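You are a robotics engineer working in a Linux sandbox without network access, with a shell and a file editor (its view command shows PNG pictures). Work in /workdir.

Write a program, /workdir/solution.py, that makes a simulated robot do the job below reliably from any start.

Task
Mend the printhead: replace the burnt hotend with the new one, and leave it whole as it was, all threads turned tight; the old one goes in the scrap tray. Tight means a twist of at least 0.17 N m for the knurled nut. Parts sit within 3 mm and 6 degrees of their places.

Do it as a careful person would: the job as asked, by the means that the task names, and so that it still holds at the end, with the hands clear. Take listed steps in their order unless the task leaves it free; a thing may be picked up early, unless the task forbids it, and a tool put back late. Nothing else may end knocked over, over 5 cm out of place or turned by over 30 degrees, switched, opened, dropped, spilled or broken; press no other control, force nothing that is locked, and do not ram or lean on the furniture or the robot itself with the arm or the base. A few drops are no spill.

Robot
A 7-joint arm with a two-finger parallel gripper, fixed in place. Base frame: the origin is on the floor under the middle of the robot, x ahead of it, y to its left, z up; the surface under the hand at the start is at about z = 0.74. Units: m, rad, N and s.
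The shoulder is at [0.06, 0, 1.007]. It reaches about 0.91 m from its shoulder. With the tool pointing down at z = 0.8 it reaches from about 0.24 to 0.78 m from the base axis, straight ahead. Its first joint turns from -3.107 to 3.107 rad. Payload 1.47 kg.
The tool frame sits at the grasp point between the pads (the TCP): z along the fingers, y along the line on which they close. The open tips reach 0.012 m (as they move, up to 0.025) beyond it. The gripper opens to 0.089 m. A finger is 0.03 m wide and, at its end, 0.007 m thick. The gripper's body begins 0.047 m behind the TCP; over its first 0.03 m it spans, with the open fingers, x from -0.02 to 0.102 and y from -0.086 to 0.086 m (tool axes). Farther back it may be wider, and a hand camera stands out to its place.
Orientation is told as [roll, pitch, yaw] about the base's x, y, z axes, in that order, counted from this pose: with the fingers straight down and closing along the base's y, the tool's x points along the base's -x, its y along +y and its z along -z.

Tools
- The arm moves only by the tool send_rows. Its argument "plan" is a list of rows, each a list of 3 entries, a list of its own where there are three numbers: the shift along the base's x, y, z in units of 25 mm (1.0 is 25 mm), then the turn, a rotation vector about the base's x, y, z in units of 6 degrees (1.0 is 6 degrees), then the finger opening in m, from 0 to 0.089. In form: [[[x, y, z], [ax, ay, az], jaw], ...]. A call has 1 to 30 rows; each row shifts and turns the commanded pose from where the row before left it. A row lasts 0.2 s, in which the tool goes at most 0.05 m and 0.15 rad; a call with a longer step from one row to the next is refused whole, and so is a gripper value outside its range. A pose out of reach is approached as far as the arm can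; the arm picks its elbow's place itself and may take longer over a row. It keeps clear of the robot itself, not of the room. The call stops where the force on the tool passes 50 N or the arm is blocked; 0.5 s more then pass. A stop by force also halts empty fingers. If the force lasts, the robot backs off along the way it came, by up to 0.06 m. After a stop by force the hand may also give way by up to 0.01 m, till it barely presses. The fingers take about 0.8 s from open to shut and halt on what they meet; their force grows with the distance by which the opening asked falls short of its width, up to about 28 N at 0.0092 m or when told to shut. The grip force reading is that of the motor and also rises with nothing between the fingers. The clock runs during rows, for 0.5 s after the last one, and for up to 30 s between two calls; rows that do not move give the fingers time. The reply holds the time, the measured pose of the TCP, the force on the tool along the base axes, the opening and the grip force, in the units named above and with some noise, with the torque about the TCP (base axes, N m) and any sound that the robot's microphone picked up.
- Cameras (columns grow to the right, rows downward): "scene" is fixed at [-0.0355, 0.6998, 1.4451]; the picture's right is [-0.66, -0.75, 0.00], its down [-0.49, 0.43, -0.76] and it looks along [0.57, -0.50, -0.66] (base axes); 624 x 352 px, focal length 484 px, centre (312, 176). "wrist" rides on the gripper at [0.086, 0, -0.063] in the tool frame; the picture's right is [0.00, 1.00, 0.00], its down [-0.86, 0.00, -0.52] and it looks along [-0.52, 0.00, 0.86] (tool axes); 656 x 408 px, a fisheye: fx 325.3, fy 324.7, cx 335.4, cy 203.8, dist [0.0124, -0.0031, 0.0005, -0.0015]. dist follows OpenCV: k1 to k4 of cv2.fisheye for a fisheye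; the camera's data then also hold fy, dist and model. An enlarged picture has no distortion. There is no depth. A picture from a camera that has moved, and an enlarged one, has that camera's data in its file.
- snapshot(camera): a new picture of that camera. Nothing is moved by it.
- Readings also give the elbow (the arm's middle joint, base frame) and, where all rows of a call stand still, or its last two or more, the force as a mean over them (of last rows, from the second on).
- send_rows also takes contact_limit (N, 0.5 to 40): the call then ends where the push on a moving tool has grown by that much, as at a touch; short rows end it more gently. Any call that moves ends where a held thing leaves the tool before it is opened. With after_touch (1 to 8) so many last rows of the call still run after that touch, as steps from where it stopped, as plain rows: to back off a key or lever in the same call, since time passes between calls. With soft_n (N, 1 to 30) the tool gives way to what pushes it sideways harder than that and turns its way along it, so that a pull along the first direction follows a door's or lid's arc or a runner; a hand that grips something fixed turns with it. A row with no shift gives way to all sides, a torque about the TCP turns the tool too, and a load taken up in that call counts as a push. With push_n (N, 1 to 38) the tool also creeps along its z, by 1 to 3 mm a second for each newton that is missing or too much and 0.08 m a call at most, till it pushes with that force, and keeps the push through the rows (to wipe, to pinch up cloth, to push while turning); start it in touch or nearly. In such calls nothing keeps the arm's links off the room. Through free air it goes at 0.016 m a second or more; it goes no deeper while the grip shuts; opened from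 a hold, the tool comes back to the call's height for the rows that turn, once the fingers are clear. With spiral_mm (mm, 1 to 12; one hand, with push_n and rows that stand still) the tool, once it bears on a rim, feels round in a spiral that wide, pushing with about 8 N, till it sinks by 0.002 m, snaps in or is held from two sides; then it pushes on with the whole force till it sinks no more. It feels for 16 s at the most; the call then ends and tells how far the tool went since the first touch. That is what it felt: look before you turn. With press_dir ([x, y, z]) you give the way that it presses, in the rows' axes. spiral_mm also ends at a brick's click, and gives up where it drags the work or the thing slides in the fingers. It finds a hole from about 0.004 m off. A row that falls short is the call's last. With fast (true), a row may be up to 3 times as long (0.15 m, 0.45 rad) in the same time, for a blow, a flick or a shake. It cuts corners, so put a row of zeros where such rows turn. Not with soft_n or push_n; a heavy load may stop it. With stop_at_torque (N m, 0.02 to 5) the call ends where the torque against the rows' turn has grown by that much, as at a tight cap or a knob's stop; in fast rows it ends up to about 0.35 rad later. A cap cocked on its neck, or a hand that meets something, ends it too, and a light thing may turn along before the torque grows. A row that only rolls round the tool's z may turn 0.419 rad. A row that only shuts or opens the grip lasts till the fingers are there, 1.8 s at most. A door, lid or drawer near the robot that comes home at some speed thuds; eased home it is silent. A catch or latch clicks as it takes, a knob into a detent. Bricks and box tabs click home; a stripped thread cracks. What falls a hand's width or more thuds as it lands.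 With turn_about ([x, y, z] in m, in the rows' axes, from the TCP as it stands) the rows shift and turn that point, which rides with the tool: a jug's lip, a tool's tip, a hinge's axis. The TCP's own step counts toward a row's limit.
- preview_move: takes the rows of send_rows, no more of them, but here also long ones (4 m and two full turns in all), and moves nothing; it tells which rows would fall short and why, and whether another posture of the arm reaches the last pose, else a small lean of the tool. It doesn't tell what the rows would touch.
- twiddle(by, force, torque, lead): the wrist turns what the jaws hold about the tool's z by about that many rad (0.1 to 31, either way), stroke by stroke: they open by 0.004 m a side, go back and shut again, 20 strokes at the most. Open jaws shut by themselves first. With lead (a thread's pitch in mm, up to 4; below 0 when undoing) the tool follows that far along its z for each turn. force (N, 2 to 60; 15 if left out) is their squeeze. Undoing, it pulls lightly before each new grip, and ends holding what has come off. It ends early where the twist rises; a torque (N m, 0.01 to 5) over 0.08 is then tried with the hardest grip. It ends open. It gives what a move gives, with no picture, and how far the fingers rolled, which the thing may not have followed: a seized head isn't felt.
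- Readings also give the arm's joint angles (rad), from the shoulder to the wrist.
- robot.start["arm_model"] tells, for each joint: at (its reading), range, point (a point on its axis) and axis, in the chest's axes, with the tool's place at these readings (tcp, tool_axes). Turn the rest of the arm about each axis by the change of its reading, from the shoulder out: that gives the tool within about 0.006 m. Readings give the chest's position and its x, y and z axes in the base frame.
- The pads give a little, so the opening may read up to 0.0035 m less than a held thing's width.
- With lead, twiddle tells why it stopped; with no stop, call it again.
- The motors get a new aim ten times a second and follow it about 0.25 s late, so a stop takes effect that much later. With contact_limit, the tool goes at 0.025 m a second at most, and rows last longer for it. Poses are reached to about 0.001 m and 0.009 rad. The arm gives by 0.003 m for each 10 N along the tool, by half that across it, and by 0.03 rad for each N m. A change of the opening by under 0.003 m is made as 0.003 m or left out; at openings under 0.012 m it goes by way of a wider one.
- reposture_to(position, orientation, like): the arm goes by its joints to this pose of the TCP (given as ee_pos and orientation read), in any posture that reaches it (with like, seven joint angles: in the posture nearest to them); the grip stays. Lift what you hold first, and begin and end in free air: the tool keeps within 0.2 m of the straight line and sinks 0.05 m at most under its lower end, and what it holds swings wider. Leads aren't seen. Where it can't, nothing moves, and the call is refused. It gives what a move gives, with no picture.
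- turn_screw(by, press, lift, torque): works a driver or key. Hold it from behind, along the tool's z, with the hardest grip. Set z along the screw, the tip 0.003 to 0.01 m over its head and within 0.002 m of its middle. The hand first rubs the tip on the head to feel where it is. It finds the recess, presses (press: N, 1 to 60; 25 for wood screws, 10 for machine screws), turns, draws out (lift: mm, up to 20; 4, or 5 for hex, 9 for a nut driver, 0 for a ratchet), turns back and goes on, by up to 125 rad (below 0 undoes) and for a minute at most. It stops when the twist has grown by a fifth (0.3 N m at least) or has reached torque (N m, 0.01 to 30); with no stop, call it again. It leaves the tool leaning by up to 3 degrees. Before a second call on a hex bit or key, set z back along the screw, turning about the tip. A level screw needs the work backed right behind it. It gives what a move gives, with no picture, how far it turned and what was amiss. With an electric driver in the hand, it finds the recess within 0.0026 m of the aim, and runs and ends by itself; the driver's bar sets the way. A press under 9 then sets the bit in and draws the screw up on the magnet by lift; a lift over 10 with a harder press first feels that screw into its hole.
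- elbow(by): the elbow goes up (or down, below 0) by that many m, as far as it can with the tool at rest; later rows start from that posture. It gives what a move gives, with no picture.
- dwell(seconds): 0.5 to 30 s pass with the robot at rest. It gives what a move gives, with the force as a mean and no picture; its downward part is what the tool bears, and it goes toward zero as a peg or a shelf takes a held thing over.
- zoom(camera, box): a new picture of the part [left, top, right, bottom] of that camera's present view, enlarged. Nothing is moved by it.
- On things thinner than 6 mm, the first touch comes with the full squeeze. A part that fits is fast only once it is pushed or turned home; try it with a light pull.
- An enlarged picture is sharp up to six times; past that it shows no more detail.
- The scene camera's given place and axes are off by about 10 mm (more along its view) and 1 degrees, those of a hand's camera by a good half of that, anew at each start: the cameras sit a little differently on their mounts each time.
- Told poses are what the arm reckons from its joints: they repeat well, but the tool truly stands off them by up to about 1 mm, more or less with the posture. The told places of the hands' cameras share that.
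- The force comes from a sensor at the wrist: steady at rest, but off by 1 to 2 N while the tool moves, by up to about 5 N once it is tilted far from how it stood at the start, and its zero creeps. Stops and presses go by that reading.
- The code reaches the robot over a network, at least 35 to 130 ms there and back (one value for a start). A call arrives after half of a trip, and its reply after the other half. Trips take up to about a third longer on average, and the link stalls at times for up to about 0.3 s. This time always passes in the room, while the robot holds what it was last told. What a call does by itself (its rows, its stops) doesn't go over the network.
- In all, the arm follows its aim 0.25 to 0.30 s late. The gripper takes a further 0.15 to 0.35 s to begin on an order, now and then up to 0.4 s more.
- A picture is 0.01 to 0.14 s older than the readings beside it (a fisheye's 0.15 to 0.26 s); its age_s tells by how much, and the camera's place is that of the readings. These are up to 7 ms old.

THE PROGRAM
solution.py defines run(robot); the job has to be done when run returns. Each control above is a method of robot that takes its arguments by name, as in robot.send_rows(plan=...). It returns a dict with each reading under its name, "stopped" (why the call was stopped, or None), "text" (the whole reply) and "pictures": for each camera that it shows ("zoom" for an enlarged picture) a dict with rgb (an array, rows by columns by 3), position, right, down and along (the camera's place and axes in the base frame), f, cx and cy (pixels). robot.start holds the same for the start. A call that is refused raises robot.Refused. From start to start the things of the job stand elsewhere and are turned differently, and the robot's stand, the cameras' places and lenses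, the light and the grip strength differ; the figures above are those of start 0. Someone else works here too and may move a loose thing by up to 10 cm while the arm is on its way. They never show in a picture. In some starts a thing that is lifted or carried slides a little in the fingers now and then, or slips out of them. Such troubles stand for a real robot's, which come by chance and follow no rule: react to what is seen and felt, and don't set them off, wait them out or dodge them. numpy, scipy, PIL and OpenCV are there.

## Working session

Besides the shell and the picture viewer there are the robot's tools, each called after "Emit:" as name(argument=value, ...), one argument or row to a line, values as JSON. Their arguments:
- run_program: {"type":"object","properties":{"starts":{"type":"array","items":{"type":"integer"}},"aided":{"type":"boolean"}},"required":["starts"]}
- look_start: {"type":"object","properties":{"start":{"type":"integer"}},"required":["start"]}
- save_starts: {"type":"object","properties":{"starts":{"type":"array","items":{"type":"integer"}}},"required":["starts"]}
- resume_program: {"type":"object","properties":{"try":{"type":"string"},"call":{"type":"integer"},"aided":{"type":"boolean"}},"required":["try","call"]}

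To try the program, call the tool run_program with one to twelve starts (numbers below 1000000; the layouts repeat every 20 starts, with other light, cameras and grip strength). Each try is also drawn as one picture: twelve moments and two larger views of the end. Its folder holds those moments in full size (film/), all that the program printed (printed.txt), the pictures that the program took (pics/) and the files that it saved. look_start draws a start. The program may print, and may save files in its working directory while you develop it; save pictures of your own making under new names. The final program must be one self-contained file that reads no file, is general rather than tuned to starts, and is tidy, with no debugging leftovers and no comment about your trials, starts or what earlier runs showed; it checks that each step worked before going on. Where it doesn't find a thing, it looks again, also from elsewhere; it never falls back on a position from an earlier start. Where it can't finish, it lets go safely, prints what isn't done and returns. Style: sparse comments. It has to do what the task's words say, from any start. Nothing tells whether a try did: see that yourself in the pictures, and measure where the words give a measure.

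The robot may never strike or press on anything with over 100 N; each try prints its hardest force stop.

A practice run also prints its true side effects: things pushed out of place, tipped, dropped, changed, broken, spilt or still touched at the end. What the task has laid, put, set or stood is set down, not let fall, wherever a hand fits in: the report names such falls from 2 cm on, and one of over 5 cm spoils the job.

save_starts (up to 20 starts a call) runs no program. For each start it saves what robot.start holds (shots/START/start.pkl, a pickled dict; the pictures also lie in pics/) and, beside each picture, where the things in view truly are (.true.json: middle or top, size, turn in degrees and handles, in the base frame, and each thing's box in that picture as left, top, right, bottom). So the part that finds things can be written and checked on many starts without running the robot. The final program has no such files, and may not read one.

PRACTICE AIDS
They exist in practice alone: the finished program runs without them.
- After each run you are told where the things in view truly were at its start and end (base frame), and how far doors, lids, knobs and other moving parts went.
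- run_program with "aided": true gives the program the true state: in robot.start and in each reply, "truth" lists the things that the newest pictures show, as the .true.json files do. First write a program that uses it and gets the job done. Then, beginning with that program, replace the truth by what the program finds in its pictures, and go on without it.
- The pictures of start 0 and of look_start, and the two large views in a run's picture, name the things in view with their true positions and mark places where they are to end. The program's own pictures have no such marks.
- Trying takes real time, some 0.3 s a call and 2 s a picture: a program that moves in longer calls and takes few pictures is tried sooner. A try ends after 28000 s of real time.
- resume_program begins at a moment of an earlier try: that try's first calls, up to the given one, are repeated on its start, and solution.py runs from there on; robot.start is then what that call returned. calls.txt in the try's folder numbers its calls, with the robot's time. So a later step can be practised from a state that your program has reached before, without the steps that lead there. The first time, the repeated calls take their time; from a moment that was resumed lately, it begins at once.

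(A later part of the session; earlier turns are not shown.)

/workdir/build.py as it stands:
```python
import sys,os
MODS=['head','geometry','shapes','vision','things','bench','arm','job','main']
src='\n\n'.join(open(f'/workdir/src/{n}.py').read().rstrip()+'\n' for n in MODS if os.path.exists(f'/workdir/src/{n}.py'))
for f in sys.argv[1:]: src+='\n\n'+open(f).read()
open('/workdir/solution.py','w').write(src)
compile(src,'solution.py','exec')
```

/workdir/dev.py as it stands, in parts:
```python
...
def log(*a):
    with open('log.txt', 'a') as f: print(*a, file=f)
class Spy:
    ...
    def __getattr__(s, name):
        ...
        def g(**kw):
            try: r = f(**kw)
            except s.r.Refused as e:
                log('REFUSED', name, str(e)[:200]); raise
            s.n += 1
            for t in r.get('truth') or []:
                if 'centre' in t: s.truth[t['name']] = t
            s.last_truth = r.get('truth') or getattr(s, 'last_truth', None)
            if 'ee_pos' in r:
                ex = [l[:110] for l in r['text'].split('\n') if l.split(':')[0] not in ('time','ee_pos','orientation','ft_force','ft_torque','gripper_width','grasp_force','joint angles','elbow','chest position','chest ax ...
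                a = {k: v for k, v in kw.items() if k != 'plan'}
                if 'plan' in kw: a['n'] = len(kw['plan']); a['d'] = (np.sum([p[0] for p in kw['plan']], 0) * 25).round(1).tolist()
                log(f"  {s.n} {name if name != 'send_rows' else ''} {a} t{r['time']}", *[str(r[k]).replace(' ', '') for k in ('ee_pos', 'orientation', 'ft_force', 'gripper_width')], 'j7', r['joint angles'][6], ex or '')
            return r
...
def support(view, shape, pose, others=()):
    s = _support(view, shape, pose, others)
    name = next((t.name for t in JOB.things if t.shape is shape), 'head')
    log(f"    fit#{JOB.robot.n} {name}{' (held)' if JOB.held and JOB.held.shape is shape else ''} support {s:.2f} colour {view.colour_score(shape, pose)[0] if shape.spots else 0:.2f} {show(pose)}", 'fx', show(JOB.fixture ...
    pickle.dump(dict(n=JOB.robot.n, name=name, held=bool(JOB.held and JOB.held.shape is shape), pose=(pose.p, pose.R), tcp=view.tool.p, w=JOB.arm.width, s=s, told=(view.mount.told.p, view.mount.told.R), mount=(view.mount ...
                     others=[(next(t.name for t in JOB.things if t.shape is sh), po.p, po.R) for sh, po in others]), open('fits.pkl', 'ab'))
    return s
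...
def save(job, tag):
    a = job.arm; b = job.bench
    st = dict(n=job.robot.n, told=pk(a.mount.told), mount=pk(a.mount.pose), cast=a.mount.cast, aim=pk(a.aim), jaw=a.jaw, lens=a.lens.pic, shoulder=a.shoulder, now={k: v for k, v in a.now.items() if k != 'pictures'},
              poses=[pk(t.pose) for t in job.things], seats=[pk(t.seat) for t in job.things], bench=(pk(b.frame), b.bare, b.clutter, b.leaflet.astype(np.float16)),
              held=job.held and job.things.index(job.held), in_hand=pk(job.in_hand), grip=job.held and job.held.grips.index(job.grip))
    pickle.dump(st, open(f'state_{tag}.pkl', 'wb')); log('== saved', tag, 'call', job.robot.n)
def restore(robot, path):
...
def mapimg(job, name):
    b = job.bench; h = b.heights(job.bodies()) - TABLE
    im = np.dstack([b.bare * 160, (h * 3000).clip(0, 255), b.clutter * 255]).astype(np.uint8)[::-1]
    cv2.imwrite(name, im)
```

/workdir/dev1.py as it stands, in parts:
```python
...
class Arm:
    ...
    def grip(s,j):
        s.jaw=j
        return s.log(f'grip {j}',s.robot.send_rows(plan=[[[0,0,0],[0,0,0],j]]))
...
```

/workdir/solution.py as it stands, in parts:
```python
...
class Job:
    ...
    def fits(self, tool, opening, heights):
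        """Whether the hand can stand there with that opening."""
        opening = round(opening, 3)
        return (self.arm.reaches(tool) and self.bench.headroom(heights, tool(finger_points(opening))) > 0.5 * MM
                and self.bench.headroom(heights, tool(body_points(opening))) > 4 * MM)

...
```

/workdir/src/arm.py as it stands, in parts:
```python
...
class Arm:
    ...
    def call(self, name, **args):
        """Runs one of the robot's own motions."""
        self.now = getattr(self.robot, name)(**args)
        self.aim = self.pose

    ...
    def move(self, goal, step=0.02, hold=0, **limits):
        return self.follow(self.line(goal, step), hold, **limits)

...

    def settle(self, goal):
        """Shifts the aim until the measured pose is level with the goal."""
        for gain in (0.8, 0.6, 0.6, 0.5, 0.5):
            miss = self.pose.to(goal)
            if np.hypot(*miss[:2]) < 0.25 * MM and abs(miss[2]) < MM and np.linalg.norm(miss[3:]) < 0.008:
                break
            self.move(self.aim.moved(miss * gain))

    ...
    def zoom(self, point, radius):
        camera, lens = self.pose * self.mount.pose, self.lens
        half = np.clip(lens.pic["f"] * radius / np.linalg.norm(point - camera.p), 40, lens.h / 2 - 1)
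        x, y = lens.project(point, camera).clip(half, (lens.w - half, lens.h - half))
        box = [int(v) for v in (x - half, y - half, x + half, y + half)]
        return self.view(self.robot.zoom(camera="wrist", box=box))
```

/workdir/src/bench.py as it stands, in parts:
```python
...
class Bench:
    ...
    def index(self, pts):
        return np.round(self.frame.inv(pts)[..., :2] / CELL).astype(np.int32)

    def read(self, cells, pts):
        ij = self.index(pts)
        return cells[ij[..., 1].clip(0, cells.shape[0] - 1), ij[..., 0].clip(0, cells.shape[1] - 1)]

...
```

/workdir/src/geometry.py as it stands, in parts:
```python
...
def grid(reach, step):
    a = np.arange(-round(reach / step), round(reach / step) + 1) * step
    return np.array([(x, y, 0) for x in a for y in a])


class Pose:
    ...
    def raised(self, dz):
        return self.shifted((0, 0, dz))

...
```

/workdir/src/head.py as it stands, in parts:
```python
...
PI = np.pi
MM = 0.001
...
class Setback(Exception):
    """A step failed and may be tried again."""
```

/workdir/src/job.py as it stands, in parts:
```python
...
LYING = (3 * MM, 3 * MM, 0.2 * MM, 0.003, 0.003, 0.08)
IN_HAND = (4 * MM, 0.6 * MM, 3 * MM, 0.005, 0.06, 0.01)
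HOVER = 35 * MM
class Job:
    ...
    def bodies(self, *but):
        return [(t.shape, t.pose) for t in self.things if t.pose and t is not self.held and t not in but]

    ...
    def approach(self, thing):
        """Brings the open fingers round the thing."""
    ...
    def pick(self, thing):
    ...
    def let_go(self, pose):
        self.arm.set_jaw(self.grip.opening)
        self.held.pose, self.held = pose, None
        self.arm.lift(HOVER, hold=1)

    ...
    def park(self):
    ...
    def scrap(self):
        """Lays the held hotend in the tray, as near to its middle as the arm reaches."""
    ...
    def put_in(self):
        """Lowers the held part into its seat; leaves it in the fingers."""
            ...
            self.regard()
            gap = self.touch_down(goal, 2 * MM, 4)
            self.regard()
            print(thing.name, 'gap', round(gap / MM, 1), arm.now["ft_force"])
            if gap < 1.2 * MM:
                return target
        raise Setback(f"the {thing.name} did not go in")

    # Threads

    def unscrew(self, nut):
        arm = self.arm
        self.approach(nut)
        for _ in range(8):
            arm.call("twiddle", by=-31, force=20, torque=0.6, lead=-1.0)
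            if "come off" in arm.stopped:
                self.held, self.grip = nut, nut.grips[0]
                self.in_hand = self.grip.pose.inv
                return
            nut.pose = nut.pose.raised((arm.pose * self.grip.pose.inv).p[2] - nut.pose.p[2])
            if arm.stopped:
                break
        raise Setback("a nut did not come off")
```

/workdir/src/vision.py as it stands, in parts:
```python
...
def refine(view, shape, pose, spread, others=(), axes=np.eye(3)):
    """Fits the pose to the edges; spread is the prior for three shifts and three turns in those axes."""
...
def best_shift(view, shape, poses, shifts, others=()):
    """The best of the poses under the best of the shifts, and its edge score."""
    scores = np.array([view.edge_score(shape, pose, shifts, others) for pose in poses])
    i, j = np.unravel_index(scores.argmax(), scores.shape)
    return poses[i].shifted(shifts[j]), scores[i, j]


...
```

Emit:
run_program(
  starts=[0],
)

```text
start 0: the program crashed; ended at 306 s after 27 calls; force stops 0; side effects: none; picture: runs/010_start0/film.png
truly, at the start (base frame, m): new hotend middle [0.482, 0.379, 0.751], turned 98.0 degrees; purple clamp middle [0.465, 0.27, 0.774], turned -90.0 degrees; black fan middle [0.465, 0.27, 0.793], turned -90.0 degrees; grey fan cover middle [0.465, 0.27, 0.798], turned -90.0 degrees; knurled nut middle [0.465, 0.303, 0.813], turned -90.0 degrees; knurled nut middle [0.465, 0.237, 0.813], turned -90.0 degrees; burnt hotend middle [0.458, 0.27, 0.769], turned -90.0 degrees; scrap tray top [0.453, 0.48, 0.744], turned -84.0 degrees; leaflet middle [0.691, 0.235, 0.873], turned -88.0 degrees
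truly, at the end (base frame, m): new hotend middle [0.482, 0.379, 0.751], turned 98.0 degrees; purple clamp middle [0.465, 0.27, 0.774], turned -90.0 degrees; black fan middle [0.465, 0.27, 0.793], turned -90.0 degrees; grey fan cover middle [0.465, 0.27, 0.798], turned -90.0 degrees; knurled nut middle [0.465, 0.303, 0.813], turned -89.0 degrees; knurled nut middle [0.465, 0.237, 0.819], turned -154.0 degrees; burnt hotend middle [0.458, 0.27, 0.769], turned -90.0 degrees; scrap tray top [0.453, 0.48, 0.744], turned -84.0 degrees; leaflet middle [0.691, 0.235, 0.873], turned -88.0 degrees; scrap tray middle [0.453, 0.48, 0.753], turned -84.0 degrees
!! 27 a nut did not come off
Traceback (most recent call last):
  File "solution.py", line 1272, in run
    job.unscrew(nut); job.park()
    ~~~~~~~~~~~^^^^^
  File "solution.py", line 1195, in unscrew
    raise Setback("a nut did not come off")
<run_path>.Setback: a nut did not come off
```

```bash
cd /workdir && tail -12 runs/010_start0/log.txt | cut -c1-330; wc -l solution.py src/*.py
```

```text
== saved bearings call 17
  18  {'n': 4, 'd': [-8.7, -44.1, -10.0]} t37.6 [0.4652,0.2359,0.8699] [0.001,0.002,-1.578] [0.2,-0.1,0.2] 0.0364 j7 -1.007 
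    fit#19 nut support 0.83 colour 0.74 [464.8, 236.9, 806.0] yaw -90.4 tilt 0.0 fx [33.0, -0.0, 66.0] yaw -0.0 tilt 0.0
  20  {'n': 1, 'd': [-0.0, 0.0, -8.0]} t38.8 [0.4655,0.2361,0.8615] [0.001,0.002,-1.579] [0.0,0.2,0.2] 0.0364 j7 -1.002 
  21  {'contact_limit': 6, 'n': 7, 'd': [0.0, 0.0, -27.0]} t40.8 [0.4653,0.2356,0.8349] [0.001,0.002,-1.578] [0.1,0.1,0.3] 0.0364 j7 -0.988 
    fit#22 nut support 0.77 colour 0.47 [464.9, 236.5, 806.0] yaw -90.4 tilt 0.0 fx [33.3, 0.1, 66.0] yaw -0.0 tilt 0.0
  23  {'n': 1, 'd': [-0.3, 0.8, 0.1]} t42.0 [0.4647,0.2365,0.8351] [0.001,0.002,-1.578] [0.1,0.0,0.4] 0.0364 j7 -0.986 
  24 twiddle {'by': -31, 'force': 20, 'torque': 0.6, 'lead': -1.0} t104.2 [0.4645,0.2366,0.8375] [0.005,-0.012,0.168] [-0.1,0.2,0.2] 0.0381 j7 -2.67 ['fingers rolled: -14.312', 'strokes: 6']
  25 twiddle {'by': -31, 'force': 20, 'torque': 0.6, 'lead': -1.0} t166.3 [0.4641,0.2365,0.84] [0.016,-0.014,0.166] [0.1,0.4,0.3] 0.0381 j7 -2.683 ['fingers rolled: -12.566', 'strokes: 5']
  26 twiddle {'by': -31, 'force': 20, 'torque': 0.6, 'lead': -1.0} t252.0 [0.4645,0.2369,0.8422] [0.014,0.017,-1.335] [-0.1,-0.2,0.2] 0.0381 j7 -1.222 ['fingers rolled: -14.207', 'strokes: 7']
  27 twiddle {'by': -31, 'force': 20, 'torque': 0.6, 'lead': -1.0} t305.7 [0.465,0.2365,0.8433] [0.002,0.025,-1.62] [0.1,0.3,0.2] 0.0376 j7 -0.955 ['fingers rolled: -5.655', 'strokes: 7', 'stopped: it turns too hard, or the strokes slip, at about 0.38 N m']
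!! Setback a nut did not come off
  1280 solution.py
   103 src/arm.py
    87 src/bench.py
   172 src/geometry.py
    21 src/head.py
   364 src/job.py
   119 src/shapes.py
    63 src/things.py
   252 src/vision.py
  2461 total
```

```bash
cd /workdir && ls runs/010_start0 runs/010_start0/film; grep -h -i "twiddle" -A1 runs/004*/printed.txt runs/005*/printed.txt runs/006*/printed.txt | cut -c1-200 | head -5; cat > e2.py <<'E'
def run(robot):
    robot = Spy(robot, 27)
    r = robot.dwell(seconds=1); print(r['text'])
    r = robot.zoom(camera='wrist', box=[270, 230, 400, 360]); print([t for t in r['truth'] if 'nut' in t['name']])
    r = robot.zoom(camera='scene', box=[290, 160, 360, 230])
    r = robot.twiddle(by=-31, force=20, torque=0.6, lead=-1.0); print(r['text']); print([t for t in r['truth'] if 'nut' in t['name']])
E
python3 build.py dev.py e2.py
```

```text
runs/010_start0:
calls.txt
film
film.png
fits.pkl
log.txt
map.png
pics
printed.txt
solution.py
state_bearings.pkl

runs/010_start0/film:
00_0s.png
01_6s.png
02_16s.png
03_22s.png
04_28s.png
05_38s.png
06_38s.png
07_104s.png
08_166s.png
09_252s.png
10_306s.png
11_306s.png
twiddle {'by': -6.28, 'force': 20, 'torque': 0.6, 'lead': -1.0} t 72.2 [0.4642, 0.2369, 0.8342] [-0.004, 0.005, 0.0] F [0.1, -0.1, 0.1] [0.02, 0.03, 0.0] w 0.0381 0.0 j7 -2.618 stop None
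    | ['mean force: [0.15, -0.09, 0.09]', 'fingers rolled: -6.283', 'strokes: 3']
--
twiddle {'by': -31, 'force': 20, 'torque': 0.6, 'lead': -1.0} t 147.1 [0.4652, 0.237, 0.8368] [0.0, -0.003, 0.176] F [-0.2, 0.0, 0.5] [0.0, -0.02, 0.01] w 0.0381 0.0 j7 -2.702 stop None
    | ['mean force: [-0.11, -0.03, 0.46]', 'fingers rolled: -15.882', 'strokes: 6']
```

Emit:
resume_program(
  try="010_start0",
  call=27,
  aided=true,
)

```text
start 0: the program ran to its end; ended at 344 s after 4 calls; force stops 0; side effects: ph nut1 is still touched; picture: runs/011_start0/film.png
truly, at the start (base frame, m): new hotend middle [0.482, 0.379, 0.751], turned 98.0 degrees; purple clamp middle [0.465, 0.27, 0.774], turned -90.0 degrees; black fan middle [0.465, 0.27, 0.793], turned -90.0 degrees; grey fan cover middle [0.465, 0.27, 0.798], turned -90.0 degrees; knurled nut middle [0.465, 0.303, 0.813], turned -90.0 degrees; knurled nut middle [0.465, 0.237, 0.813], turned -90.0 degrees; burnt hotend middle [0.458, 0.27, 0.769], turned -90.0 degrees; scrap tray top [0.453, 0.48, 0.744], turned -84.0 degrees; leaflet middle [0.691, 0.235, 0.873], turned -88.0 degrees
truly, at the end (base frame, m): new hotend middle [0.482, 0.379, 0.751], turned 98.0 degrees; purple clamp middle [0.465, 0.27, 0.774], turned -90.0 degrees; black fan middle [0.465, 0.27, 0.793], turned -90.0 degrees; grey fan cover middle [0.465, 0.27, 0.798], turned -90.0 degrees; knurled nut middle [0.465, 0.303, 0.813], turned -89.0 degrees; knurled nut middle [0.465, 0.236, 0.824], turned -52.0 degrees; burnt hotend middle [0.458, 0.27, 0.769], turned -90.0 degrees; scrap tray top [0.453, 0.48, 0.744], turned -84.0 degrees; leaflet middle [0.691, 0.235, 0.873], turned -88.0 degrees; scrap tray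 middle [0.453, 0.48, 0.753], turned -84.0 degrees
time: 307.3
ee_pos: [0.4651, 0.2366, 0.8434]
orientation: [0.002, 0.025, -1.619]
ft_force: [0.1, 0.3, 0.2]
mean force: [0.13, 0.3, 0.22]
ft_torque: [-0.05, 0.02, 0.0]
gripper_width: 0.0376
grasp_force: 0.0
joint angles: [0.169, 0.175, 0.358, 2.229, -0.063, 0.735, -0.955]
elbow: [0.1551, 0.0351, 1.287]
chest position: [0.0001, 0.0, 1.0071]
chest axes: [[1.0, 0.0, 0.0], [0.0, 1.0, 0.0], [0.0, 0.0, 1.0]]
[{'name': 'knurled nut', 'centre': [0.465, 0.303, 0.813], 'size': [0.025, 0.025, 0.014], 'yaw': -89.0, 'tilt': 0, 'foot_top_z': [0.806, 0.82]}, {'name': 'knurled nut', 'centre': [0.465, 0.237, 0.819], 'size': [0.025, 0.025, 0.014], 'yaw': -154.0, 'tilt': 0, 'foot_top_z': [0.812, 0.826]}]
time: 343.7
ee_pos: [0.4653, 0.2359, 0.8487]
orientation: [0.007, -0.024, 0.815]
ft_force: [0.0, 0.1, 0.1]
ft_torque: [-0.01, 0.03, 0.0]
gripper_width: 0.0248
grasp_force: 28.2
joint angles: [-0.691, 0.471, 1.271, 2.201, -0.592, 0.86, -3.009]
elbow: [0.2052, -0.0548, 1.2609]
chest position: [0.0001, 0.0, 1.0071]
chest axes: [[1.0, 0.0, 0.0], [0.0, 1.0, 0.0], [0.0, 0.0, 1.0]]
fingers rolled: -5.585
strokes: 5
stopped: it has come off its thread and is still held
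[{'name': 'knurled nut', 'centre': [0.465, 0.303, 0.813], 'size': [0.025, 0.025, 0.014], 'yaw': -89.0, 'tilt': 0, 'foot_top_z': [0.806, 0.82]}, {'name': 'knurled nut', 'centre': [0.465, 0.236, 0.824], 'size': [0.025, 0.025, 0.014], 'yaw': -52.0, 'tilt': 2, 'foot_top_z': [0.817, 0.832]}]
```

```bash
cd /workdir && python3 - <<'E'
p='src/job.py'; s=open(p).read()
i=s.index("    # Threads")
s=s[:i]+'''    # Threads

    def nut_height(self, nut):
        """How far above its seat the nut is on its stud, or None if it is not there."""
        seat, others = self.seat(nut), self.bodies(nut)
        view = self.arm.zoom(seat((0, 0, 0.01)), 0.06)
        shifts = np.array([(x, y, z) for x, y, _ in grid(0.5 * MM, 0.5 * MM) for z in np.arange(-1, 13, 0.4) * MM])
        pose, _ = best_shift(view, nut.shape, [seat], shifts, others)
        pose = refine(view, nut.shape, pose, ON_STUD, others)
        if view.support(nut.shape, pose, others) > 0.42:
            nut.pose = seat.raised(pose.p[2] - seat.p[2])
            return pose.p[2] - seat.p[2]
        return None

    def square_up(self, nut):
        """Centres the open fingers on a nut that is on its stud."""
        self.grip = nut.grips[0]
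        goal = nut.pose * self.grip.pose
        self.arm.move(goal, 4 * MM)
        self.arm.raise_elbow()
        self.arm.settle(goal)

    def unscrew(self, nut):
        arm = self.arm
        self.approach(nut)
        for _ in range(12):
            arm.call("twiddle", by=-4 * PI, force=20, torque=0.6, lead=-1.0)
            if "come off" in arm.stopped:
                self.held, self.in_hand = nut, self.grip.pose.inv
                arm.jaw = 0
                return
            arm.jaw = self.grip.opening
            self.square_up(nut)
            if self.nut_height(nut) is None:
                break
            self.square_up(nut)
        raise Setback("a nut did not come off")
'''
s=s.replace("IN_HAND =","ON_STUD = (0.2 * MM, 0.2 * MM, 3 * MM, 0.003, 0.003, 0.001)\nIN_HAND =")
s=s.replace('''            arm.jaw = self.grip.opening
            self.square_up(nut)
''','''            arm.jaw = self.grip.opening
            nut.pose = nut.pose.raised((arm.pose * self.grip.pose.inv).p[2] - nut.pose.p[2])
            self.square_up(nut)
''')
open(p,'w').write(s)
p='src/arm.py'; s=open(p).read()
s=s.replace('''    def settle(self''','''    def raise_elbow(self):
        if abs(self.now["joint angles"][2]) > 0.4:
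            self.call("elbow", by=0.15)

    def settle(self''')
open(p,'w').write(s)
p='dev.py'; s=open(p).read()
s=s.replace("'j7', r['joint angles'][6]","'j3,7', r['joint angles'][2], r['joint angles'][6]")
s=s.replace("log(f\"  {s.n} {name","ex += [(t['centre'][2], t['yaw']) for t in r.get('truth') or [] if name == 'twiddle' and 'nut' in t['name']]\n                log(f\"  {s.n} {name")
open(p,'w').write(s)
E
cat > e1.py <<'E'
def run(robot):
    job = restore(robot, '/workdir/runs/010_start0/state_bearings.pkl'); arm = job.arm
    for nut in job.nuts:
        job.unscrew(nut); job.park()
    save(job, 'nuts')
    for t in (job.cover, job.fan, job.clamp):
        job.pick(t); job.park()
    save(job, 'open'); mapimg(job, 'map2.png')
    job.pick(job.burnt); job.scrap(); save(job, 'scrapped')
    for t in (job.new, job.clamp, job.fan, job.cover):
        job.pick(t); save(job, 'held' + t.name[:4]); job.let_go(job.put_in())
    save(job, 'closed')
E
python3 build.py dev.py e1.py
```

```text
(no output)
```

Emit:
resume_program(
  try="010_start0",
  call=17,
  aided=true,
)

```text
start 0: the program ran to its end; ended at 888 s after 340 calls; force stops 0; side effects: none; picture: runs/012_start0/film.png
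truly, at the start (base frame, m): new hotend middle [0.482, 0.379, 0.751], turned 98.0 degrees; purple clamp middle [0.465, 0.27, 0.774], turned -90.0 degrees; black fan middle [0.465, 0.27, 0.793], turned -90.0 degrees; grey fan cover middle [0.465, 0.27, 0.798], turned -90.0 degrees; knurled nut middle [0.465, 0.303, 0.813], turned -90.0 degrees; knurled nut middle [0.465, 0.237, 0.813], turned -90.0 degrees; burnt hotend middle [0.458, 0.27, 0.769], turned -90.0 degrees; scrap tray top [0.453, 0.48, 0.744], turned -84.0 degrees; leaflet middle [0.691, 0.235, 0.873], turned -88.0 degrees
truly, at the end (base frame, m): new hotend middle [0.459, 0.269, 0.769], turned -90.0 degrees; purple clamp middle [0.465, 0.27, 0.774], turned -90.0 degrees; black fan middle [0.465, 0.27, 0.793], turned -90.0 degrees; grey fan cover middle [0.465, 0.27, 0.798], turned -90.0 degrees; knurled nut middle [0.382, 0.376, 0.747], turned -88.0 degrees; knurled nut middle [0.436, 0.177, 0.747], turned -90.0 degrees; burnt hotend middle [0.448, 0.481, 0.755], turned 6.0 degrees; scrap tray top [0.453, 0.48, 0.744], turned -84.0 degrees; leaflet middle [0.691, 0.235, 0.873], turned -88.0 degrees; scrap tray middle [0.453, 0.48, 0.753], turned -84.0 degrees
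new hotend gap 0.0 [0.0, 0.1, 0.9]
clamp gap 44.8 [0.1, -0.1, 0.7]
clamp gap 44.6 [0.4, -0.2, 0.0]
clamp gap -1.1 [-0.1, -0.5, 0.9]
fan gap 2.6 [0.0, -0.4, 0.8]
fan gap -1.0 [0.1, -0.2, 0.9]
fan cover gap -0.2 [0.2, -0.5, 1.2]
```

```bash
cd /workdir
grep -n "twiddle\|elbow\|nut supp" runs/012_start0/log.txt | cut -c1-290 | sed 's/{[^}]*}//' | head -40
```

```text
2:    fit#19 nut support 0.84 colour 0.74 [464.9, 237.1, 806.0] yaw -90.4 tilt 0.0 fx [32.8, 0.1, 66.0] yaw -0.0 tilt 0.0
5:    fit#22 nut support 0.80 colour 0.47 [465.2, 237.4, 806.0] yaw -90.4 tilt 0.0 fx [32.4, 0.4, 66.0] yaw -0.0 tilt 0.0
7:  24 twiddle  t99.0 [0.4654,0.2372,0.8377] [-0.01,0.002,-1.576] [0.0,0.3,0.3] 0.0381 j3,7 0.319 -0.979 ['fingers rolled: -12.566', 'strokes: 6', (0.813, -89.0), (0.815, -89.0)]
9:    fit#26 nut support 0.76 colour 0.47 [464.9, 236.4, 807.9] yaw -90.4 tilt 0.0 fx [33.5, 0.1, 67.9] yaw 0.0 tilt 0.0
12:  29 twiddle  t167.9 [0.4653,0.2371,0.8395] [-0.005,0.008,-1.585] [0.1,0.4,0.3] 0.0381 j3,7 0.702 -0.88 ['fingers rolled: -12.566', 'strokes: 6', (0.813, -89.0), (0.817, -90.0)]
14:  31 elbow  t170.3 [0.4652,0.2372,0.8396] [0.002,0.004,-1.576] [0.2,0.2,0.4] 0.0348 j3,7 0.702 -0.878 ['out of reach, approached as far as the arm can: row 1']
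20:    fit#37 nut support 0.70 colour 0.47 [464.8, 236.4, 809.5] yaw -90.4 tilt 0.0 fx [33.5, -0.0, 69.5] yaw -0.0 tilt 0.0
22:  39 elbow  t176.9 [0.4645,0.2363,0.8383] [-0.003,-0.003,-1.576] [0.0,0.2,0.3] 0.0348 j3,7 0.698 -0.874 ['out of reach, approached as far as the arm can: row 1']
26:  43 twiddle  t244.6 [0.4646,0.237,0.841] [0.002,-0.002,-1.585] [-0.2,0.0,0.3] 0.0381 j3,7 0.721 -0.86 ['fingers rolled: -12.566', 'strokes: 6', (0.813, -89.0), (0.819, -90.0)]
28:  45 elbow  t247.0 [0.4646,0.237,0.841] [0.002,-0.002,-1.576] [-0.4,0.2,0.3] 0.0348 j3,7 0.721 -0.869 ['out of reach, approached as far as the arm can: row 1']
34:    fit#51 nut support 0.79 colour 0.47 [464.4, 236.4, 811.8] yaw -90.4 tilt 0.0 fx [33.5, -0.4, 71.8] yaw -0.0 tilt 0.0
36:  53 elbow  t253.5 [0.4646,0.2371,0.841] [0.002,-0.001,-1.576] [-0.1,0.2,0.2] 0.0348 j3,7 0.721 -0.869 ['out of reach, approached as far as the arm can: row 1']
39:  56 twiddle  t263.9 [0.4643,0.2369,0.8455] [0.0,0.003,0.865] [-0.1,0.0,-0.2] 0.0248 j3,7 1.283 -3.004 ['fingers rolled: -2.443', 'strokes: 2', 'stopped: it has come off its thread and is still held', (0.813, -89.0), (
49:    fit#67 nut support 0.83 colour 0.30 [465.1, 302.9, 806.0] yaw -90.4 tilt 0.0 fx [-33.0, -0.2, 66.0] yaw -0.0 tilt 0.0
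52:    fit#70 nut support 0.80 colour 0.30 [464.9, 303.0, 806.0] yaw -90.4 tilt 0.0 fx [-33.2, -0.4, 66.0] yaw -0.0 tilt 0.0
56:  74 twiddle  t352.3 [0.4654,0.3028,0.8376] [-0.012,0.003,-1.567] [-0.1,0.1,0.3] 0.0381 j3,7 0.635 -0.742 ['fingers rolled: -12.566', 'strokes: 6', (0.815, -88.0), (0.747, -90.0)]
58:  76 elbow  t355.1 [0.465,0.3032,0.8377] [-0.002,0.005,-1.576] [0.0,0.4,0.4] 0.0348 j3,7 0.215 -0.867 ['out of reach, approached as far as the arm can: row 1']
59:    fit#77 nut support 0.66 colour 0.30 [465.3, 302.4, 807.8] yaw -90.4 tilt 0.0 fx [-32.5, -0.1, 67.8] yaw 0.0 tilt 0.0
66:  84 twiddle  t426.2 [0.4651,0.3025,0.8387] [0.004,0.0,-1.581] [0.1,0.2,0.2] 0.0381 j3,7 0.461 -0.777 ['fingers rolled: -12.566', 'strokes: 6', (0.817, -88.0), (0.747, -90.0)]
68:  86 elbow  t428.6 [0.4651,0.3025,0.8387] [0.004,0.0,-1.581] [0.0,0.2,0.2] 0.0348 j3,7 0.461 -0.777 ['out of reach, approached as far as the arm can: row 1']
74:    fit#92 nut support 0.71 colour 0.30 [465.2, 302.9, 810.1] yaw -90.4 tilt 0.0 fx [-33.0, -0.1, 70.1] yaw -0.0 tilt 0.0
76:  94 elbow  t435.2 [0.4656,0.3035,0.8387] [-0.002,-0.002,-1.576] [-0.1,0.1,0.3] 0.0348 j3,7 0.461 -0.784 ['out of reach, approached as far as the arm can: row 1']
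82:  100 twiddle  t504.3 [0.4649,0.303,0.8405] [-0.009,0.003,-1.58] [0.1,0.1,0.4] 0.0381 j3,7 0.447 -0.798 ['fingers rolled: -12.566', 'strokes: 6', (0.819, -88.0), (0.747, -90.0)]
84:  102 elbow  t506.7 [0.4653,0.3027,0.8404] [-0.003,-0.002,-1.579] [0.1,0.0,0.4] 0.0348 j3,7 0.443 -0.791 ['out of reach, approached as far as the arm can: row 1']
85:    fit#103 nut support 0.77 colour 0.30 [464.8, 302.4, 811.6] yaw -90.4 tilt 0.0 fx [-32.5, -0.5, 71.6] yaw -0.0 tilt 0.0
87:  105 elbow  t508.9 [0.4659,0.3033,0.8405] [0.002,0.005,-1.58] [0.2,0.0,0.0] 0.0348 j3,7 0.445 -0.792 ['out of reach, approached as far as the arm can: row 1']
93:  111 twiddle  t521.9 [0.4646,0.3027,0.8455] [0.002,-0.003,0.869] [0.0,0.4,-0.1] 0.0248 j3,7 0.901 -3.065 ['fingers rolled: -2.443', 'strokes: 2', 'stopped: it has come off its thread and is still held', (0.824, 52.0),
```

```bash
cd /workdir && awk '/saved heldnew/,/saved closed/' runs/012_start0/log.txt | sed "s/'contact_limit'/cl/; s/j3,7.*\[/[/; s/j3,7 [-0-9. ]*$//; s/support/s/; s/colour/c/; s/\(fit.*c [0-9.]*\) .* fx/\1 fx/; s/'//g" | cut -c1-170 | head -130
```

```text
== saved heldnew  call 230
  231  {n: 2, d: [0.0, 0.0, 13.7]} t720.3 [0.5056,0.3831,0.7921] [0.005,0.004,0.138] [0.4,0.0,0.2] 0.018 
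  232  {n: 25, d: [-71.7, -113.5, 53.0]} t726.0 [0.4338,0.2694,0.8447] [0.002,0.0,3.128] [0.3,0.1,0.2] 0.018 
  233  {cl: 8, n: 5, d: [0.0, 0.0, -35.0]} t728.3 [0.433,0.2704,0.8096] [0.002,-0.002,3.129] [0.2,0.1,0.0] 0.018 
    fit#234 new hotend (held) s 0.81 c 0.31 fx [-0.2, -8.8, 48.2] yaw -0.1 tilt 0.1
  235  {n: 1, d: [1.2, -0.3, -4.2]} t729.7 [0.4348,0.2705,0.8055] [0.002,0.0,3.129] [0.5,0.2,0.0] 0.018 
  236  {n: 1, d: [-0.2, -0.2, -0.7]} t730.6 [0.4343,0.2696,0.8055] [0.0,0.0,3.129] [0.4,0.1,0.1] 0.018 
  237  {n: 1, d: [0.1, 0.3, -0.7]} t731.4 [0.4348,0.2704,0.8045] [0.002,-0.002,3.138] [0.3,-0.2,-0.1] 0.018 
  238  {n: 1, d: [-0.2, -0.2, -0.1]} t732.3 [0.4347,0.2704,0.8046] [0.0,-0.002,3.138] [0.2,-0.2,0.0] 0.018 
  239  {n: 1, d: [-0.1, -0.2, -0.1]} t733.2 [0.4339,0.2697,0.8044] [0.0,-0.002,3.128] [0.3,0.1,0.0] 0.018 
    fit#240 new hotend (held) s 0.82 c 0.39 fx [0.5, -7.8, 43.1] yaw -0.1 tilt 0.1
  241  {cl: 4, n: 17, d: [0.0, 0.0, -16.0]} t738.3 [0.4346,0.2697,0.7904] [-0.005,0.0,3.131] [0.0,0.1,0.9] 0.018 [stopped in row 17: the force on the tool changed by as m
    fit#242 new hotend (held) s 0.85 c 0.40 fx [0.4, -7.0, 29.3] yaw -0.1 tilt 0.3
  243  {n: 1, d: [0.0, 0.0, 0.0]} t740.1 [0.4346,0.2697,0.7904] [-0.005,0.0,3.129] [0.2,0.0,0.6] 0.0287 
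  244  {n: 5, d: [0.0, 0.0, 35.0]} t741.8 [0.4342,0.2695,0.8247] [-0.005,-0.002,3.129] [0.0,0.0,0.2] 0.0287 
  245  {n: 3, d: [0.0, 0.0, 24.4]} t743.0 [0.4342,0.2698,0.8498] [-0.005,0.0,3.129] [0.3,0.2,0.5] 0.0287 
  246  {n: 13, d: [105.7, -108.4, -27.8]} t746.3 [0.5402,0.1616,0.8216] [0.004,-0.004,-1.58] [0.1,0.1,0.5] 0.0568 
    fit#247 clamp s 0.96 c 1.00 fx [107.8, 76.9, -0.5] yaw -0.1 tilt 0.1
  248  {n: 1, d: [0.9, 0.2, -8.0]} t747.8 [0.5401,0.1616,0.8137] [0.004,-0.002,-1.581] [0.1,-0.1,0.4] 0.0568 
  249  {cl: 6, n: 7, d: [0.0, 0.0, -27.0]} t749.8 [0.5408,0.162,0.7862] [0.004,-0.004,-1.581] [0.3,0.0,0.4] 0.0568 
    fit#250 clamp s 0.99 c 1.00 fx [108.3, 76.9, -0.6] yaw -0.0 tilt 0.2
  251  {n: 1, d: [0.3, -0.7, 0.6]} t751.1 [0.5417,0.1609,0.7876] [-0.003,0.003,-1.581] [0.4,-0.7,0.6] 0.0568 
  252  {n: 1, d: [-0.3, 0.1, -0.4]} t752.0 [0.5415,0.1614,0.7872] [-0.003,0.003,-1.58] [0.4,-0.1,0.6] 0.0568 
  253  {n: 1, d: [-0.2, -0.2, -0.1]} t752.9 [0.5404,0.161,0.7872] [0.004,-0.004,-1.571] [0.2,-0.1,0.3] 0.0568 
  254  {n: 1, d: [0.4, 0.0, -0.1]} t753.7 [0.5404,0.1612,0.7862] [0.003,-0.004,-1.58] [0.2,-0.1,0.2] 0.0568 
  255  {n: 1, d: [0.4, -0.1, 0.4]} t754.6 [0.5414,0.1614,0.7872] [-0.004,0.003,-1.579] [0.2,0.0,0.3] 0.0568 
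  256  {n: 1, d: [0.0, 0.0, 0.0]} t756.6 [0.5416,0.1611,0.7874] [-0.004,0.003,-1.579] [0.3,-0.1,0.3] 0.0461 
  257  {n: 4, d: [0.0, 0.0, 6.0]} t758.1 [0.5416,0.1609,0.7924] [-0.004,0.003,-1.579] [0.1,0.1,-0.1] 0.0461 
== saved heldclam call 257
  258  {n: 2, d: [0.0, 0.0, 18.5]} t759.2 [0.5414,0.1607,0.8117] [-0.004,0.003,-1.579] [0.3,-0.4,-0.1] 0.0461 
  259  {n: 10, d: [-76.7, 109.2, 60.0]} t761.9 [0.4648,0.2704,0.8714] [0.004,-0.003,-1.58] [0.3,0.0,-0.3] 0.0461 
    fit#260 clamp (held) s 0.96 c 1.00 fx [0.1, -0.2, 83.0] yaw -0.4 tilt 0.3
  261  {n: 1, d: [0.3, -0.1, -3.2]} t763.3 [0.4651,0.2703,0.8688] [-0.003,0.003,-1.571] [0.2,-0.1,0.1] 0.0461 
  262  {n: 1, d: [0.0, -0.0, -0.9]} t764.2 [0.4649,0.2699,0.8673] [-0.003,0.002,-1.571] [0.2,-0.1,0.2] 0.0461 
  263  {n: 1, d: [0.1, 0.2, 0.0]} t765.1 [0.4649,0.27,0.8675] [-0.003,0.002,-1.571] [0.3,-0.2,0.2] 0.0461 
  264  {n: 1, d: [0.1, 0.1, -0.1]} t765.9 [0.4648,0.2699,0.8672] [0.003,-0.003,-1.571] [0.3,-0.2,0.1] 0.0461 
  265  {n: 1, d: [0.2, 0.2, 0.1]} t766.8 [0.4657,0.2708,0.8673] [0.003,-0.003,-1.571] [0.5,-0.1,-0.1] 0.0461 
    fit#266 clamp (held) s 0.96 c 1.00 fx [-0.3, 0.8, 79.0] yaw 0.1 tilt 0.4
  267  {cl: 4, n: 30, d: [0.0, 0.0, -30.0]} t771.8 [0.4658,0.2703,0.8512] [-0.005,0.002,-1.571] [0.1,-0.1,0.7] 0.0461 [stopped in row 20: the force on the tool changed by
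    fit#268 clamp (held) s 0.96 c 1.00 fx [-0.0, 0.5, 62.9] yaw 0.1 tilt 0.2
  269  {n: 3, d: [0.0, 0.0, 22.2]} t773.6 [0.4656,0.2702,0.8737] [-0.005,0.0,-1.571] [0.2,0.1,-0.2] 0.0461 
  270  {n: 2, d: [-0.6, -0.0, 0.0]} t774.7 [0.4656,0.2703,0.8735] [-0.005,0.0,-1.571] [0.2,0.0,-0.2] 0.0461 
    fit#271 clamp (held) s 0.96 c 1.00 fx [0.0, 0.3, 85.2] yaw 0.1 tilt 0.2
  272  {n: 1, d: [-0.4, -0.0, -5.0]} t776.1 [0.4643,0.2702,0.8684] [0.002,-0.005,-1.58] [0.3,-0.1,0.2] 0.0461 
  273  {n: 1, d: [0.5, 0.0, -0.7]} t777.0 [0.4652,0.27,0.8681] [-0.005,0.002,-1.571] [0.2,-0.1,-0.1] 0.0461 
  274  {n: 1, d: [-0.0, 0.2, -0.5]} t777.9 [0.4652,0.2699,0.8669] [-0.005,0.0,-1.571] [0.2,0.0,-0.3] 0.0461 
  275  {n: 1, d: [-0.0, 0.2, 0.2]} t778.7 [0.4651,0.2714,0.8676] [-0.005,0.0,-1.571] [0.0,-0.3,0.0] 0.0461 
  276  {n: 1, d: [0.0, -0.6, -0.1]} t779.6 [0.4652,0.2698,0.8675] [-0.005,0.0,-1.571] [0.2,-0.1,-0.2] 0.0461 
    fit#277 clamp (held) s 0.96 c 1.00 fx [0.5, -0.1, 79.2] yaw 0.1 tilt 0.1
  278  {cl: 4, n: 30, d: [0.0, 0.0, -29.6]} t784.6 [0.4653,0.2697,0.8509] [0.007,0.0,-1.571] [0.4,-0.2,0.0] 0.0461 [stopped in row 19: the force on the tool changed by as
    fit#279 clamp (held) s 0.96 c 1.00 fx [0.7, 0.6, 62.6] yaw 0.1 tilt 0.5
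  280  {n: 3, d: [0.0, 0.0, 22.5]} t786.3 [0.4651,0.2696,0.8739] [0.007,0.0,-1.571] [0.1,-0.1,-0.2] 0.0461 
  281  {n: 2, d: [-0.1, 0.6, 0.0]} t787.4 [0.465,0.2704,0.874] [-0.005,0.0,-1.571] [0.1,0.1,0.1] 0.0461 
    fit#282 clamp (held) s 0.95 c 1.00 fx [-0.0, -0.3, 85.7] yaw 0.1 tilt 0.2
  283  {n: 1, d: [0.1, -0.1, -5.3]} t788.8 [0.4651,0.2706,0.8683] [-0.005,0.0,-1.58] [0.2,-0.2,-0.1] 0.0461 
  284  {n: 1, d: [0.0, -0.2, -0.6]} t789.7 [0.465,0.2708,0.8682] [-0.005,0.0,-1.571] [0.0,-0.1,-0.1] 0.0461 
  285  {n: 1, d: [0.1, -0.3, -0.5]} t790.5 [0.4659,0.2699,0.867] [-0.005,0.0,-1.571] [0.1,-0.1,0.2] 0.0461 
  286  {n: 1, d: [-0.4, 0.2, 0.2]} t791.4 [0.465,0.2706,0.868] [-0.005,0.0,-1.571] [0.3,0.0,-0.2] 0.0461 
  287  {n: 1, d: [0.1, -0.2, -0.3]} t792.3 [0.465,0.2706,0.8679] [-0.005,0.0,-1.571] [0.3,0.0,-0.1] 0.0461 
    fit#288 clamp (held) s 0.96 c 1.00 fx [-0.2, -0.3, 79.6] yaw 0.1 tilt 0.2
  289  {cl: 4, n: 30, d: [0.0, 0.0, -29.8]} t799.4 [0.465,0.27,0.8369] [-0.005,0.0,-1.571] [0.0,-0.2,0.1] 0.0461 
  290  {cl: 4, n: 30, d: [0.0, 0.0, -29.8]} t806.1 [0.465,0.2704,0.8068] [-0.005,0.0,-1.571] [0.2,-0.1,-0.2] 0.0461 
  291  {cl: 4, n: 4, d: [0.0, 0.0, -4.0]} t807.8 [0.4652,0.27,0.8052] [-0.004,0.004,-1.571] [-0.1,-0.5,0.9] 0.0461 [stopped in row 4: the force on the tool changed by as 
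    fit#292 clamp (held) s 0.96 c 1.00 fx [0.2, -0.1, 16.9] yaw 0.0 tilt 0.2
  293  {n: 1, d: [0.0, 0.0, 0.0]} t809.6 [0.4653,0.2701,0.8053] [-0.004,0.004,-1.571] [-0.1,-0.1,0.6] 0.0571 
  294  {n: 5, d: [0.0, 0.0, 35.0]} t811.2 [0.4648,0.2699,0.8405] [-0.004,0.004,-1.571] [0.3,-0.2,0.3] 0.0571 
  295  {n: 13, d: [-100.2, -3.4, -34.2]} t814.5 [0.3657,0.2662,0.8062] [0.002,0.0,-0.007] [0.1,-0.4,0.5] 0.0512 
    fit#296 fan s 0.90 c 1.00 fx [4.6, -102.1, -0.2] yaw 89.7 tilt 0.1
  297  {n: 1, d: [-2.1, -0.6, -8.0]} t815.8 [0.3638,0.2657,0.7985] [0.002,0.0,-0.008] [0.4,-0.2,0.5] 0.0512 
  298  {cl: 6, n: 7, d: [0.0, 0.0, -27.0]} t817.9 [0.3634,0.2658,0.7709] [0.002,0.0,-0.008] [0.4,-0.2,0.4] 0.0512 
    fit#299 fan s 0.65 c 1.00 fx [4.4, -102.0, -0.1] yaw 89.2 tilt 0.0
  300  {n: 1, d: [-0.3, 0.3, 0.1]} t819.2 [0.3634,0.266,0.7712] [0.002,0.0,-0.021] [0.3,-0.2,0.6] 0.0512 
  301  {n: 1, d: [-0.2, 0.1, -0.1]} t820.1 [0.3626,0.2667,0.7712] [0.002,0.0,-0.021] [0.4,-0.2,0.5] 0.0512 
  302  {n: 1, d: [0.2, -0.3, -0.1]} t821.0 [0.3633,0.2659,0.7713] [0.002,0.0,-0.021] [0.4,-0.1,0.4] 0.0512 
  303  {n: 1, d: [-0.1, 0.1, -0.1]} t821.8 [0.3632,0.2659,0.7713] [0.002,0.0,-0.021] [0.4,-0.1,0.4] 0.0512 
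  304  {n: 1, d: [-0.1, 0.1, -0.1]} t822.7 [0.3632,0.266,0.7713] [0.002,0.0,-0.021] [0.4,-0.1,0.3] 0.0512 
  305  {n: 1, d: [0.0, 0.0, 0.0]} t824.5 [0.3623,0.2661,0.7711] [-0.007,-0.002,-0.024] [0.2,-0.3,0.2] 0.0399 
  306  {n: 4, d: [0.0, 0.0, 6.0]} t826.0 [0.3622,0.2659,0.7764] [-0.007,-0.002,-0.024] [0.4,-0.3,0.2] 0.0399 
== saved heldfan call 306
  307  {n: 1, d: [0.0, 0.0, 2.6]} t826.9 [0.3625,0.2661,0.7796] [-0.007,-0.002,-0.024] [0.1,-0.4,0.5] 0.0399 
  308  {n: 13, d: [102.7, 3.4, 64.9]} t830.2 [0.4664,0.2697,0.8446] [-0.002,-0.004,-1.578] [0.3,-0.3,0.3] 0.0399 
  309  {cl: 8, n: 3, d: [0.0, 0.0, -15.0]} t831.6 [0.4666,0.2698,0.8291] [-0.002,-0.004,-1.576] [0.3,-0.3,0.4] 0.0399 
    fit#310 fan (held) s 0.87 c 0.47 fx [0.6, 1.5, 56.4] yaw -0.2 tilt 0.2
  311  {n: 1, d: [-1.2, 0.4, -3.5]} t832.9 [0.4643,0.2702,0.8261] [0.004,0.005,-1.576] [0.3,-0.3,0.1] 0.0399 
  312  {n: 1, d: [0.4, 0.1, -0.9]} t833.8 [0.4657,0.2703,0.8251] [-0.002,-0.002,-1.576] [0.3,-0.3,0.6] 0.0399 
  313  {n: 1, d: [-0.4, 0.0, -0.3]} t834.6 [0.4648,0.2712,0.8248] [-0.002,-0.002,-1.567] [0.2,-0.4,0.4] 0.0399 
  314  {n: 1, d: [0.1, -0.4, -0.1]} t835.5 [0.465,0.2695,0.8248] [-0.002,-0.002,-1.567] [0.2,-0.3,0.4] 0.0399 
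  315  {n: 1, d: [0.0, 0.4, -0.1]} t836.4 [0.4648,0.2709,0.8249] [-0.002,-0.003,-1.567] [0.4,-0.3,0.2] 0.0399 
    fit#316 fan (held) s 0.89 c 0.47 fx [-0.9, -0.4, 52.6] yaw 0.2 tilt 0.1
  317  {cl: 4, n: 9, d: [0.0, 0.0, -8.2]} t838.6 [0.4649,0.2708,0.8213] [-0.002,0.001,-1.571] [0.0,-0.4,0.8] 0.0399 [stopped in row 6: the force on the tool changed by as
    fit#318 fan (held) s 0.91 c 0.47 fx [-0.9, -0.2, 48.9] yaw 0.0 tilt 0.2
  319  {n: 1, d: [0.0, 0.0, 9.2]} t840.0 [0.4648,0.2702,0.831] [0.0,0.001,-1.571] [0.2,-0.1,0.3] 0.0399 
  320  {n: 2, d: [0.2, -0.7, 0.0]} t841.0 [0.4653,0.2695,0.8305] [0.0,0.001,-1.571] [0.4,-0.2,0.3] 0.0399 
    fit#321 fan (held) s 0.87 c 0.47 fx [0.6, 0.2, 58.0] yaw -0.0 tilt 0.2
  322  {n: 1, d: [-0.2, 0.5, -4.8]} t842.3 [0.4649,0.2698,0.8255] [0.006,-0.005,-1.571] [0.3,-0.3,-0.1] 0.0399 
  323  {n: 1, d: [0.1, 0.2, -0.6]} t843.2 [0.4648,0.27,0.8252] [-0.007,-0.005,-1.571] [0.5,-0.4,0.1] 0.0399 
  324  {n: 1, d: [0.2, 0.1, -0.4]} t844.0 [0.4647,0.27,0.8251] [-0.007,-0.005,-1.571] [0.5,-0.4,0.2] 0.0399 
  325  {n: 1, d: [0.2, 0.1, -0.3]} t844.9 [0.4653,0.2708,0.8241] [0.0,0.002,-1.571] [0.2,-0.2,0.3] 0.0399 
  326  {n: 1, d: [-0.1, -0.3, 0.2]} t845.8 [0.4649,0.2696,0.8241] [0.005,-0.006,-1.573] [0.2,-0.7,0.4] 0.0399 
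    fit#327 fan (held) s 0.93 c 0.47 fx [0.6, -0.0, 51.7] yaw -0.0 tilt 0.4
  328  {cl: 4, n: 8, d: [0.0, 0.0, -7.6]} t848.7 [0.465,0.2705,0.8175] [0.005,-0.006,-1.571] [0.1,-0.2,0.9] 0.0399 [stopped in row 8: the force on the tool changed by as 
    fit#329 fan (held) s 0.83 c 0.34 fx [0.6, 0.1, 44.4] yaw -0.0 tilt 0.8
  330  {n: 1, d: [0.0, 0.0, 0.0]} t850.3 [0.465,0.2705,0.8175] [0.005,-0.006,-1.571] [0.1,-0.4,0.5] 0.0508 
  331  {n: 5, d: [0.0, 0.0, 35.0]} t852.0 [0.4654,0.2695,0.8527] [0.005,-0.006,-1.571] [-0.1,-0.3,0.7] 0.0508 
  332  {n: 14, d: [-37.2, -180.4, -49.5]} t855.5 [0.4275,0.089,0.8027] [-0.002,0.002,-1.573] [0.4,-0.2,0.5] 0.0568 
    fit#333 fan cover s 0.99 c 0.82 fx [179.5, -36.4, -0.1] yaw -0.2 tilt 0.1
  334  {n: 1, d: [-0.4, 0.5, -8.0]} t856.9 [0.427,0.0902,0.7952] [-0.005,0.002,-1.576] [0.3,0.5,0.5] 0.0568 
  335  {cl: 6, n: 7, d: [0.0, 0.0, -27.0]} t859.0 [0.4272,0.0902,0.7681] [-0.003,0.0,-1.578] [0.4,-0.2,0.5] 0.0568 
    fit#336 fan cover s 0.99 c 0.65 fx [179.6, -36.6, -0.2] yaw -0.2 tilt 0.2
  337  {n: 1, d: [-0.0, 0.3, -0.1]} t860.2 [0.4271,0.0902,0.7681] [-0.003,0.002,-1.578] [0.4,-0.3,0.5] 0.0568 
  338  {n: 1, d: [0.0, 0.2, -0.1]} t861.1 [0.4271,0.0902,0.7681] [-0.003,0.002,-1.578] [0.3,-0.3,0.5] 0.0568 
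  339  {n: 1, d: [0.0, 0.2, -0.1]} t862.0 [0.427,0.0902,0.7681] [0.004,-0.005,-1.587] [0.3,-0.3,0.4] 0.0568 
  340  {n: 1, d: [0.1, 0.2, -0.0]} t862.9 [0.4277,0.0908,0.7681] [0.004,-0.005,-1.587] [0.4,-0.4,0.5] 0.0568 
  341  {n: 1, d: [-0.3, -0.1, -0.0]} t863.7 [0.4275,0.0908,0.768] [-0.004,0.002,-1.578] [0.2,-0.3,0.6] 0.0568 
  342  {n: 1, d: [0.0, 0.0, 0.0]} t865.5 [0.427,0.0905,0.7677] [0.0,0.006,-1.578] [0.2,-0.5,0.5] 0.0461 
  343  {n: 4, d: [0.0, 0.0, 6.0]} t867.0 [0.4268,0.0906,0.7737] [0.0,0.006,-1.578] [0.1,-0.2,0.1] 0.0461 
== saved heldfan  call 343
  344  {n: 1, d: [0.0, 0.0, 7.2]} t867.9 [0.4265,0.0909,0.7806] [-0.002,0.006,-1.578] [-0.1,-0.6,0.1] 0.0461 
  345  {n: 14, d: [37.8, 178.6, 72.1]} t871.4 [0.4646,0.2691,0.8533] [-0.002,0.004,-1.578] [0.3,-0.3,0.1] 0.0461 
    fit#346 fan cover (held) s 0.96 c 0.47 fx [1.0, -0.6, 85.2] yaw -0.2 tilt 0.2
  347  {n: 1, d: [0.4, 0.8, -4.9]} t872.8 [0.4659,0.2697,0.8483] [-0.002,0.003,-1.569] [0.2,-0.3,0.4] 0.0461 
  348  {n: 1, d: [-0.5, 0.3, -0.7]} t873.7 [0.4647,0.2704,0.8472] [-0.002,0.003,-1.569] [0.2,-0.4,0.1] 0.0461 
  349  {n: 1, d: [0.3, -0.2, -0.0]} t874.5 [0.4646,0.2704,0.8472] [0.003,-0.002,-1.567] [0.2,-0.2,0.2] 0.0461 
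  350  {n: 1, d: [0.3, -0.1, -0.0]} t875.4 [0.4654,0.2697,0.8479] [0.004,-0.002,-1.578] [0.3,-0.6,0.1] 0.0461 
  351  {n: 1, d: [-0.1, 0.2, -0.4]} t876.3 [0.4655,0.2696,0.8468] [-0.002,0.004,-1.578] [0.0,-0.2,0.2] 0.0461 
    fit#352 fan cover (held) s 0.96 c 0.47 fx [0.5, 0.3, 78.7] yaw -0.2 tilt 0.2
  353  {cl: 4, n: 30, d: [0.0, 0.0, -29.7]} t883.4 [0.4655,0.2702,0.8178] [-0.002,0.005,-1.578] [0.7,-0.3,1.4] 0.0461 
  354  {cl: 4, n: 1, d: [0.0, 0.0, -1.0]} t884.6 [0.4653,0.2702,0.8179] [-0.002,0.004,-1.576] [0.2,-0.5,1.2] 0.0461 [stopped in row 1: the force on the tool changed by as
    fit#355 fan cover (held) s 0.92 c 0.39 fx [-0.1, 0.1, 49.8] yaw -0.2 tilt 0.3
  356  {n: 1, d: [0.0, 0.0, 0.0]} t886.5 [0.4655,0.2703,0.8179] [-0.002,0.004,-1.576] [0.4,-0.4,0.7] 0.0564 
```

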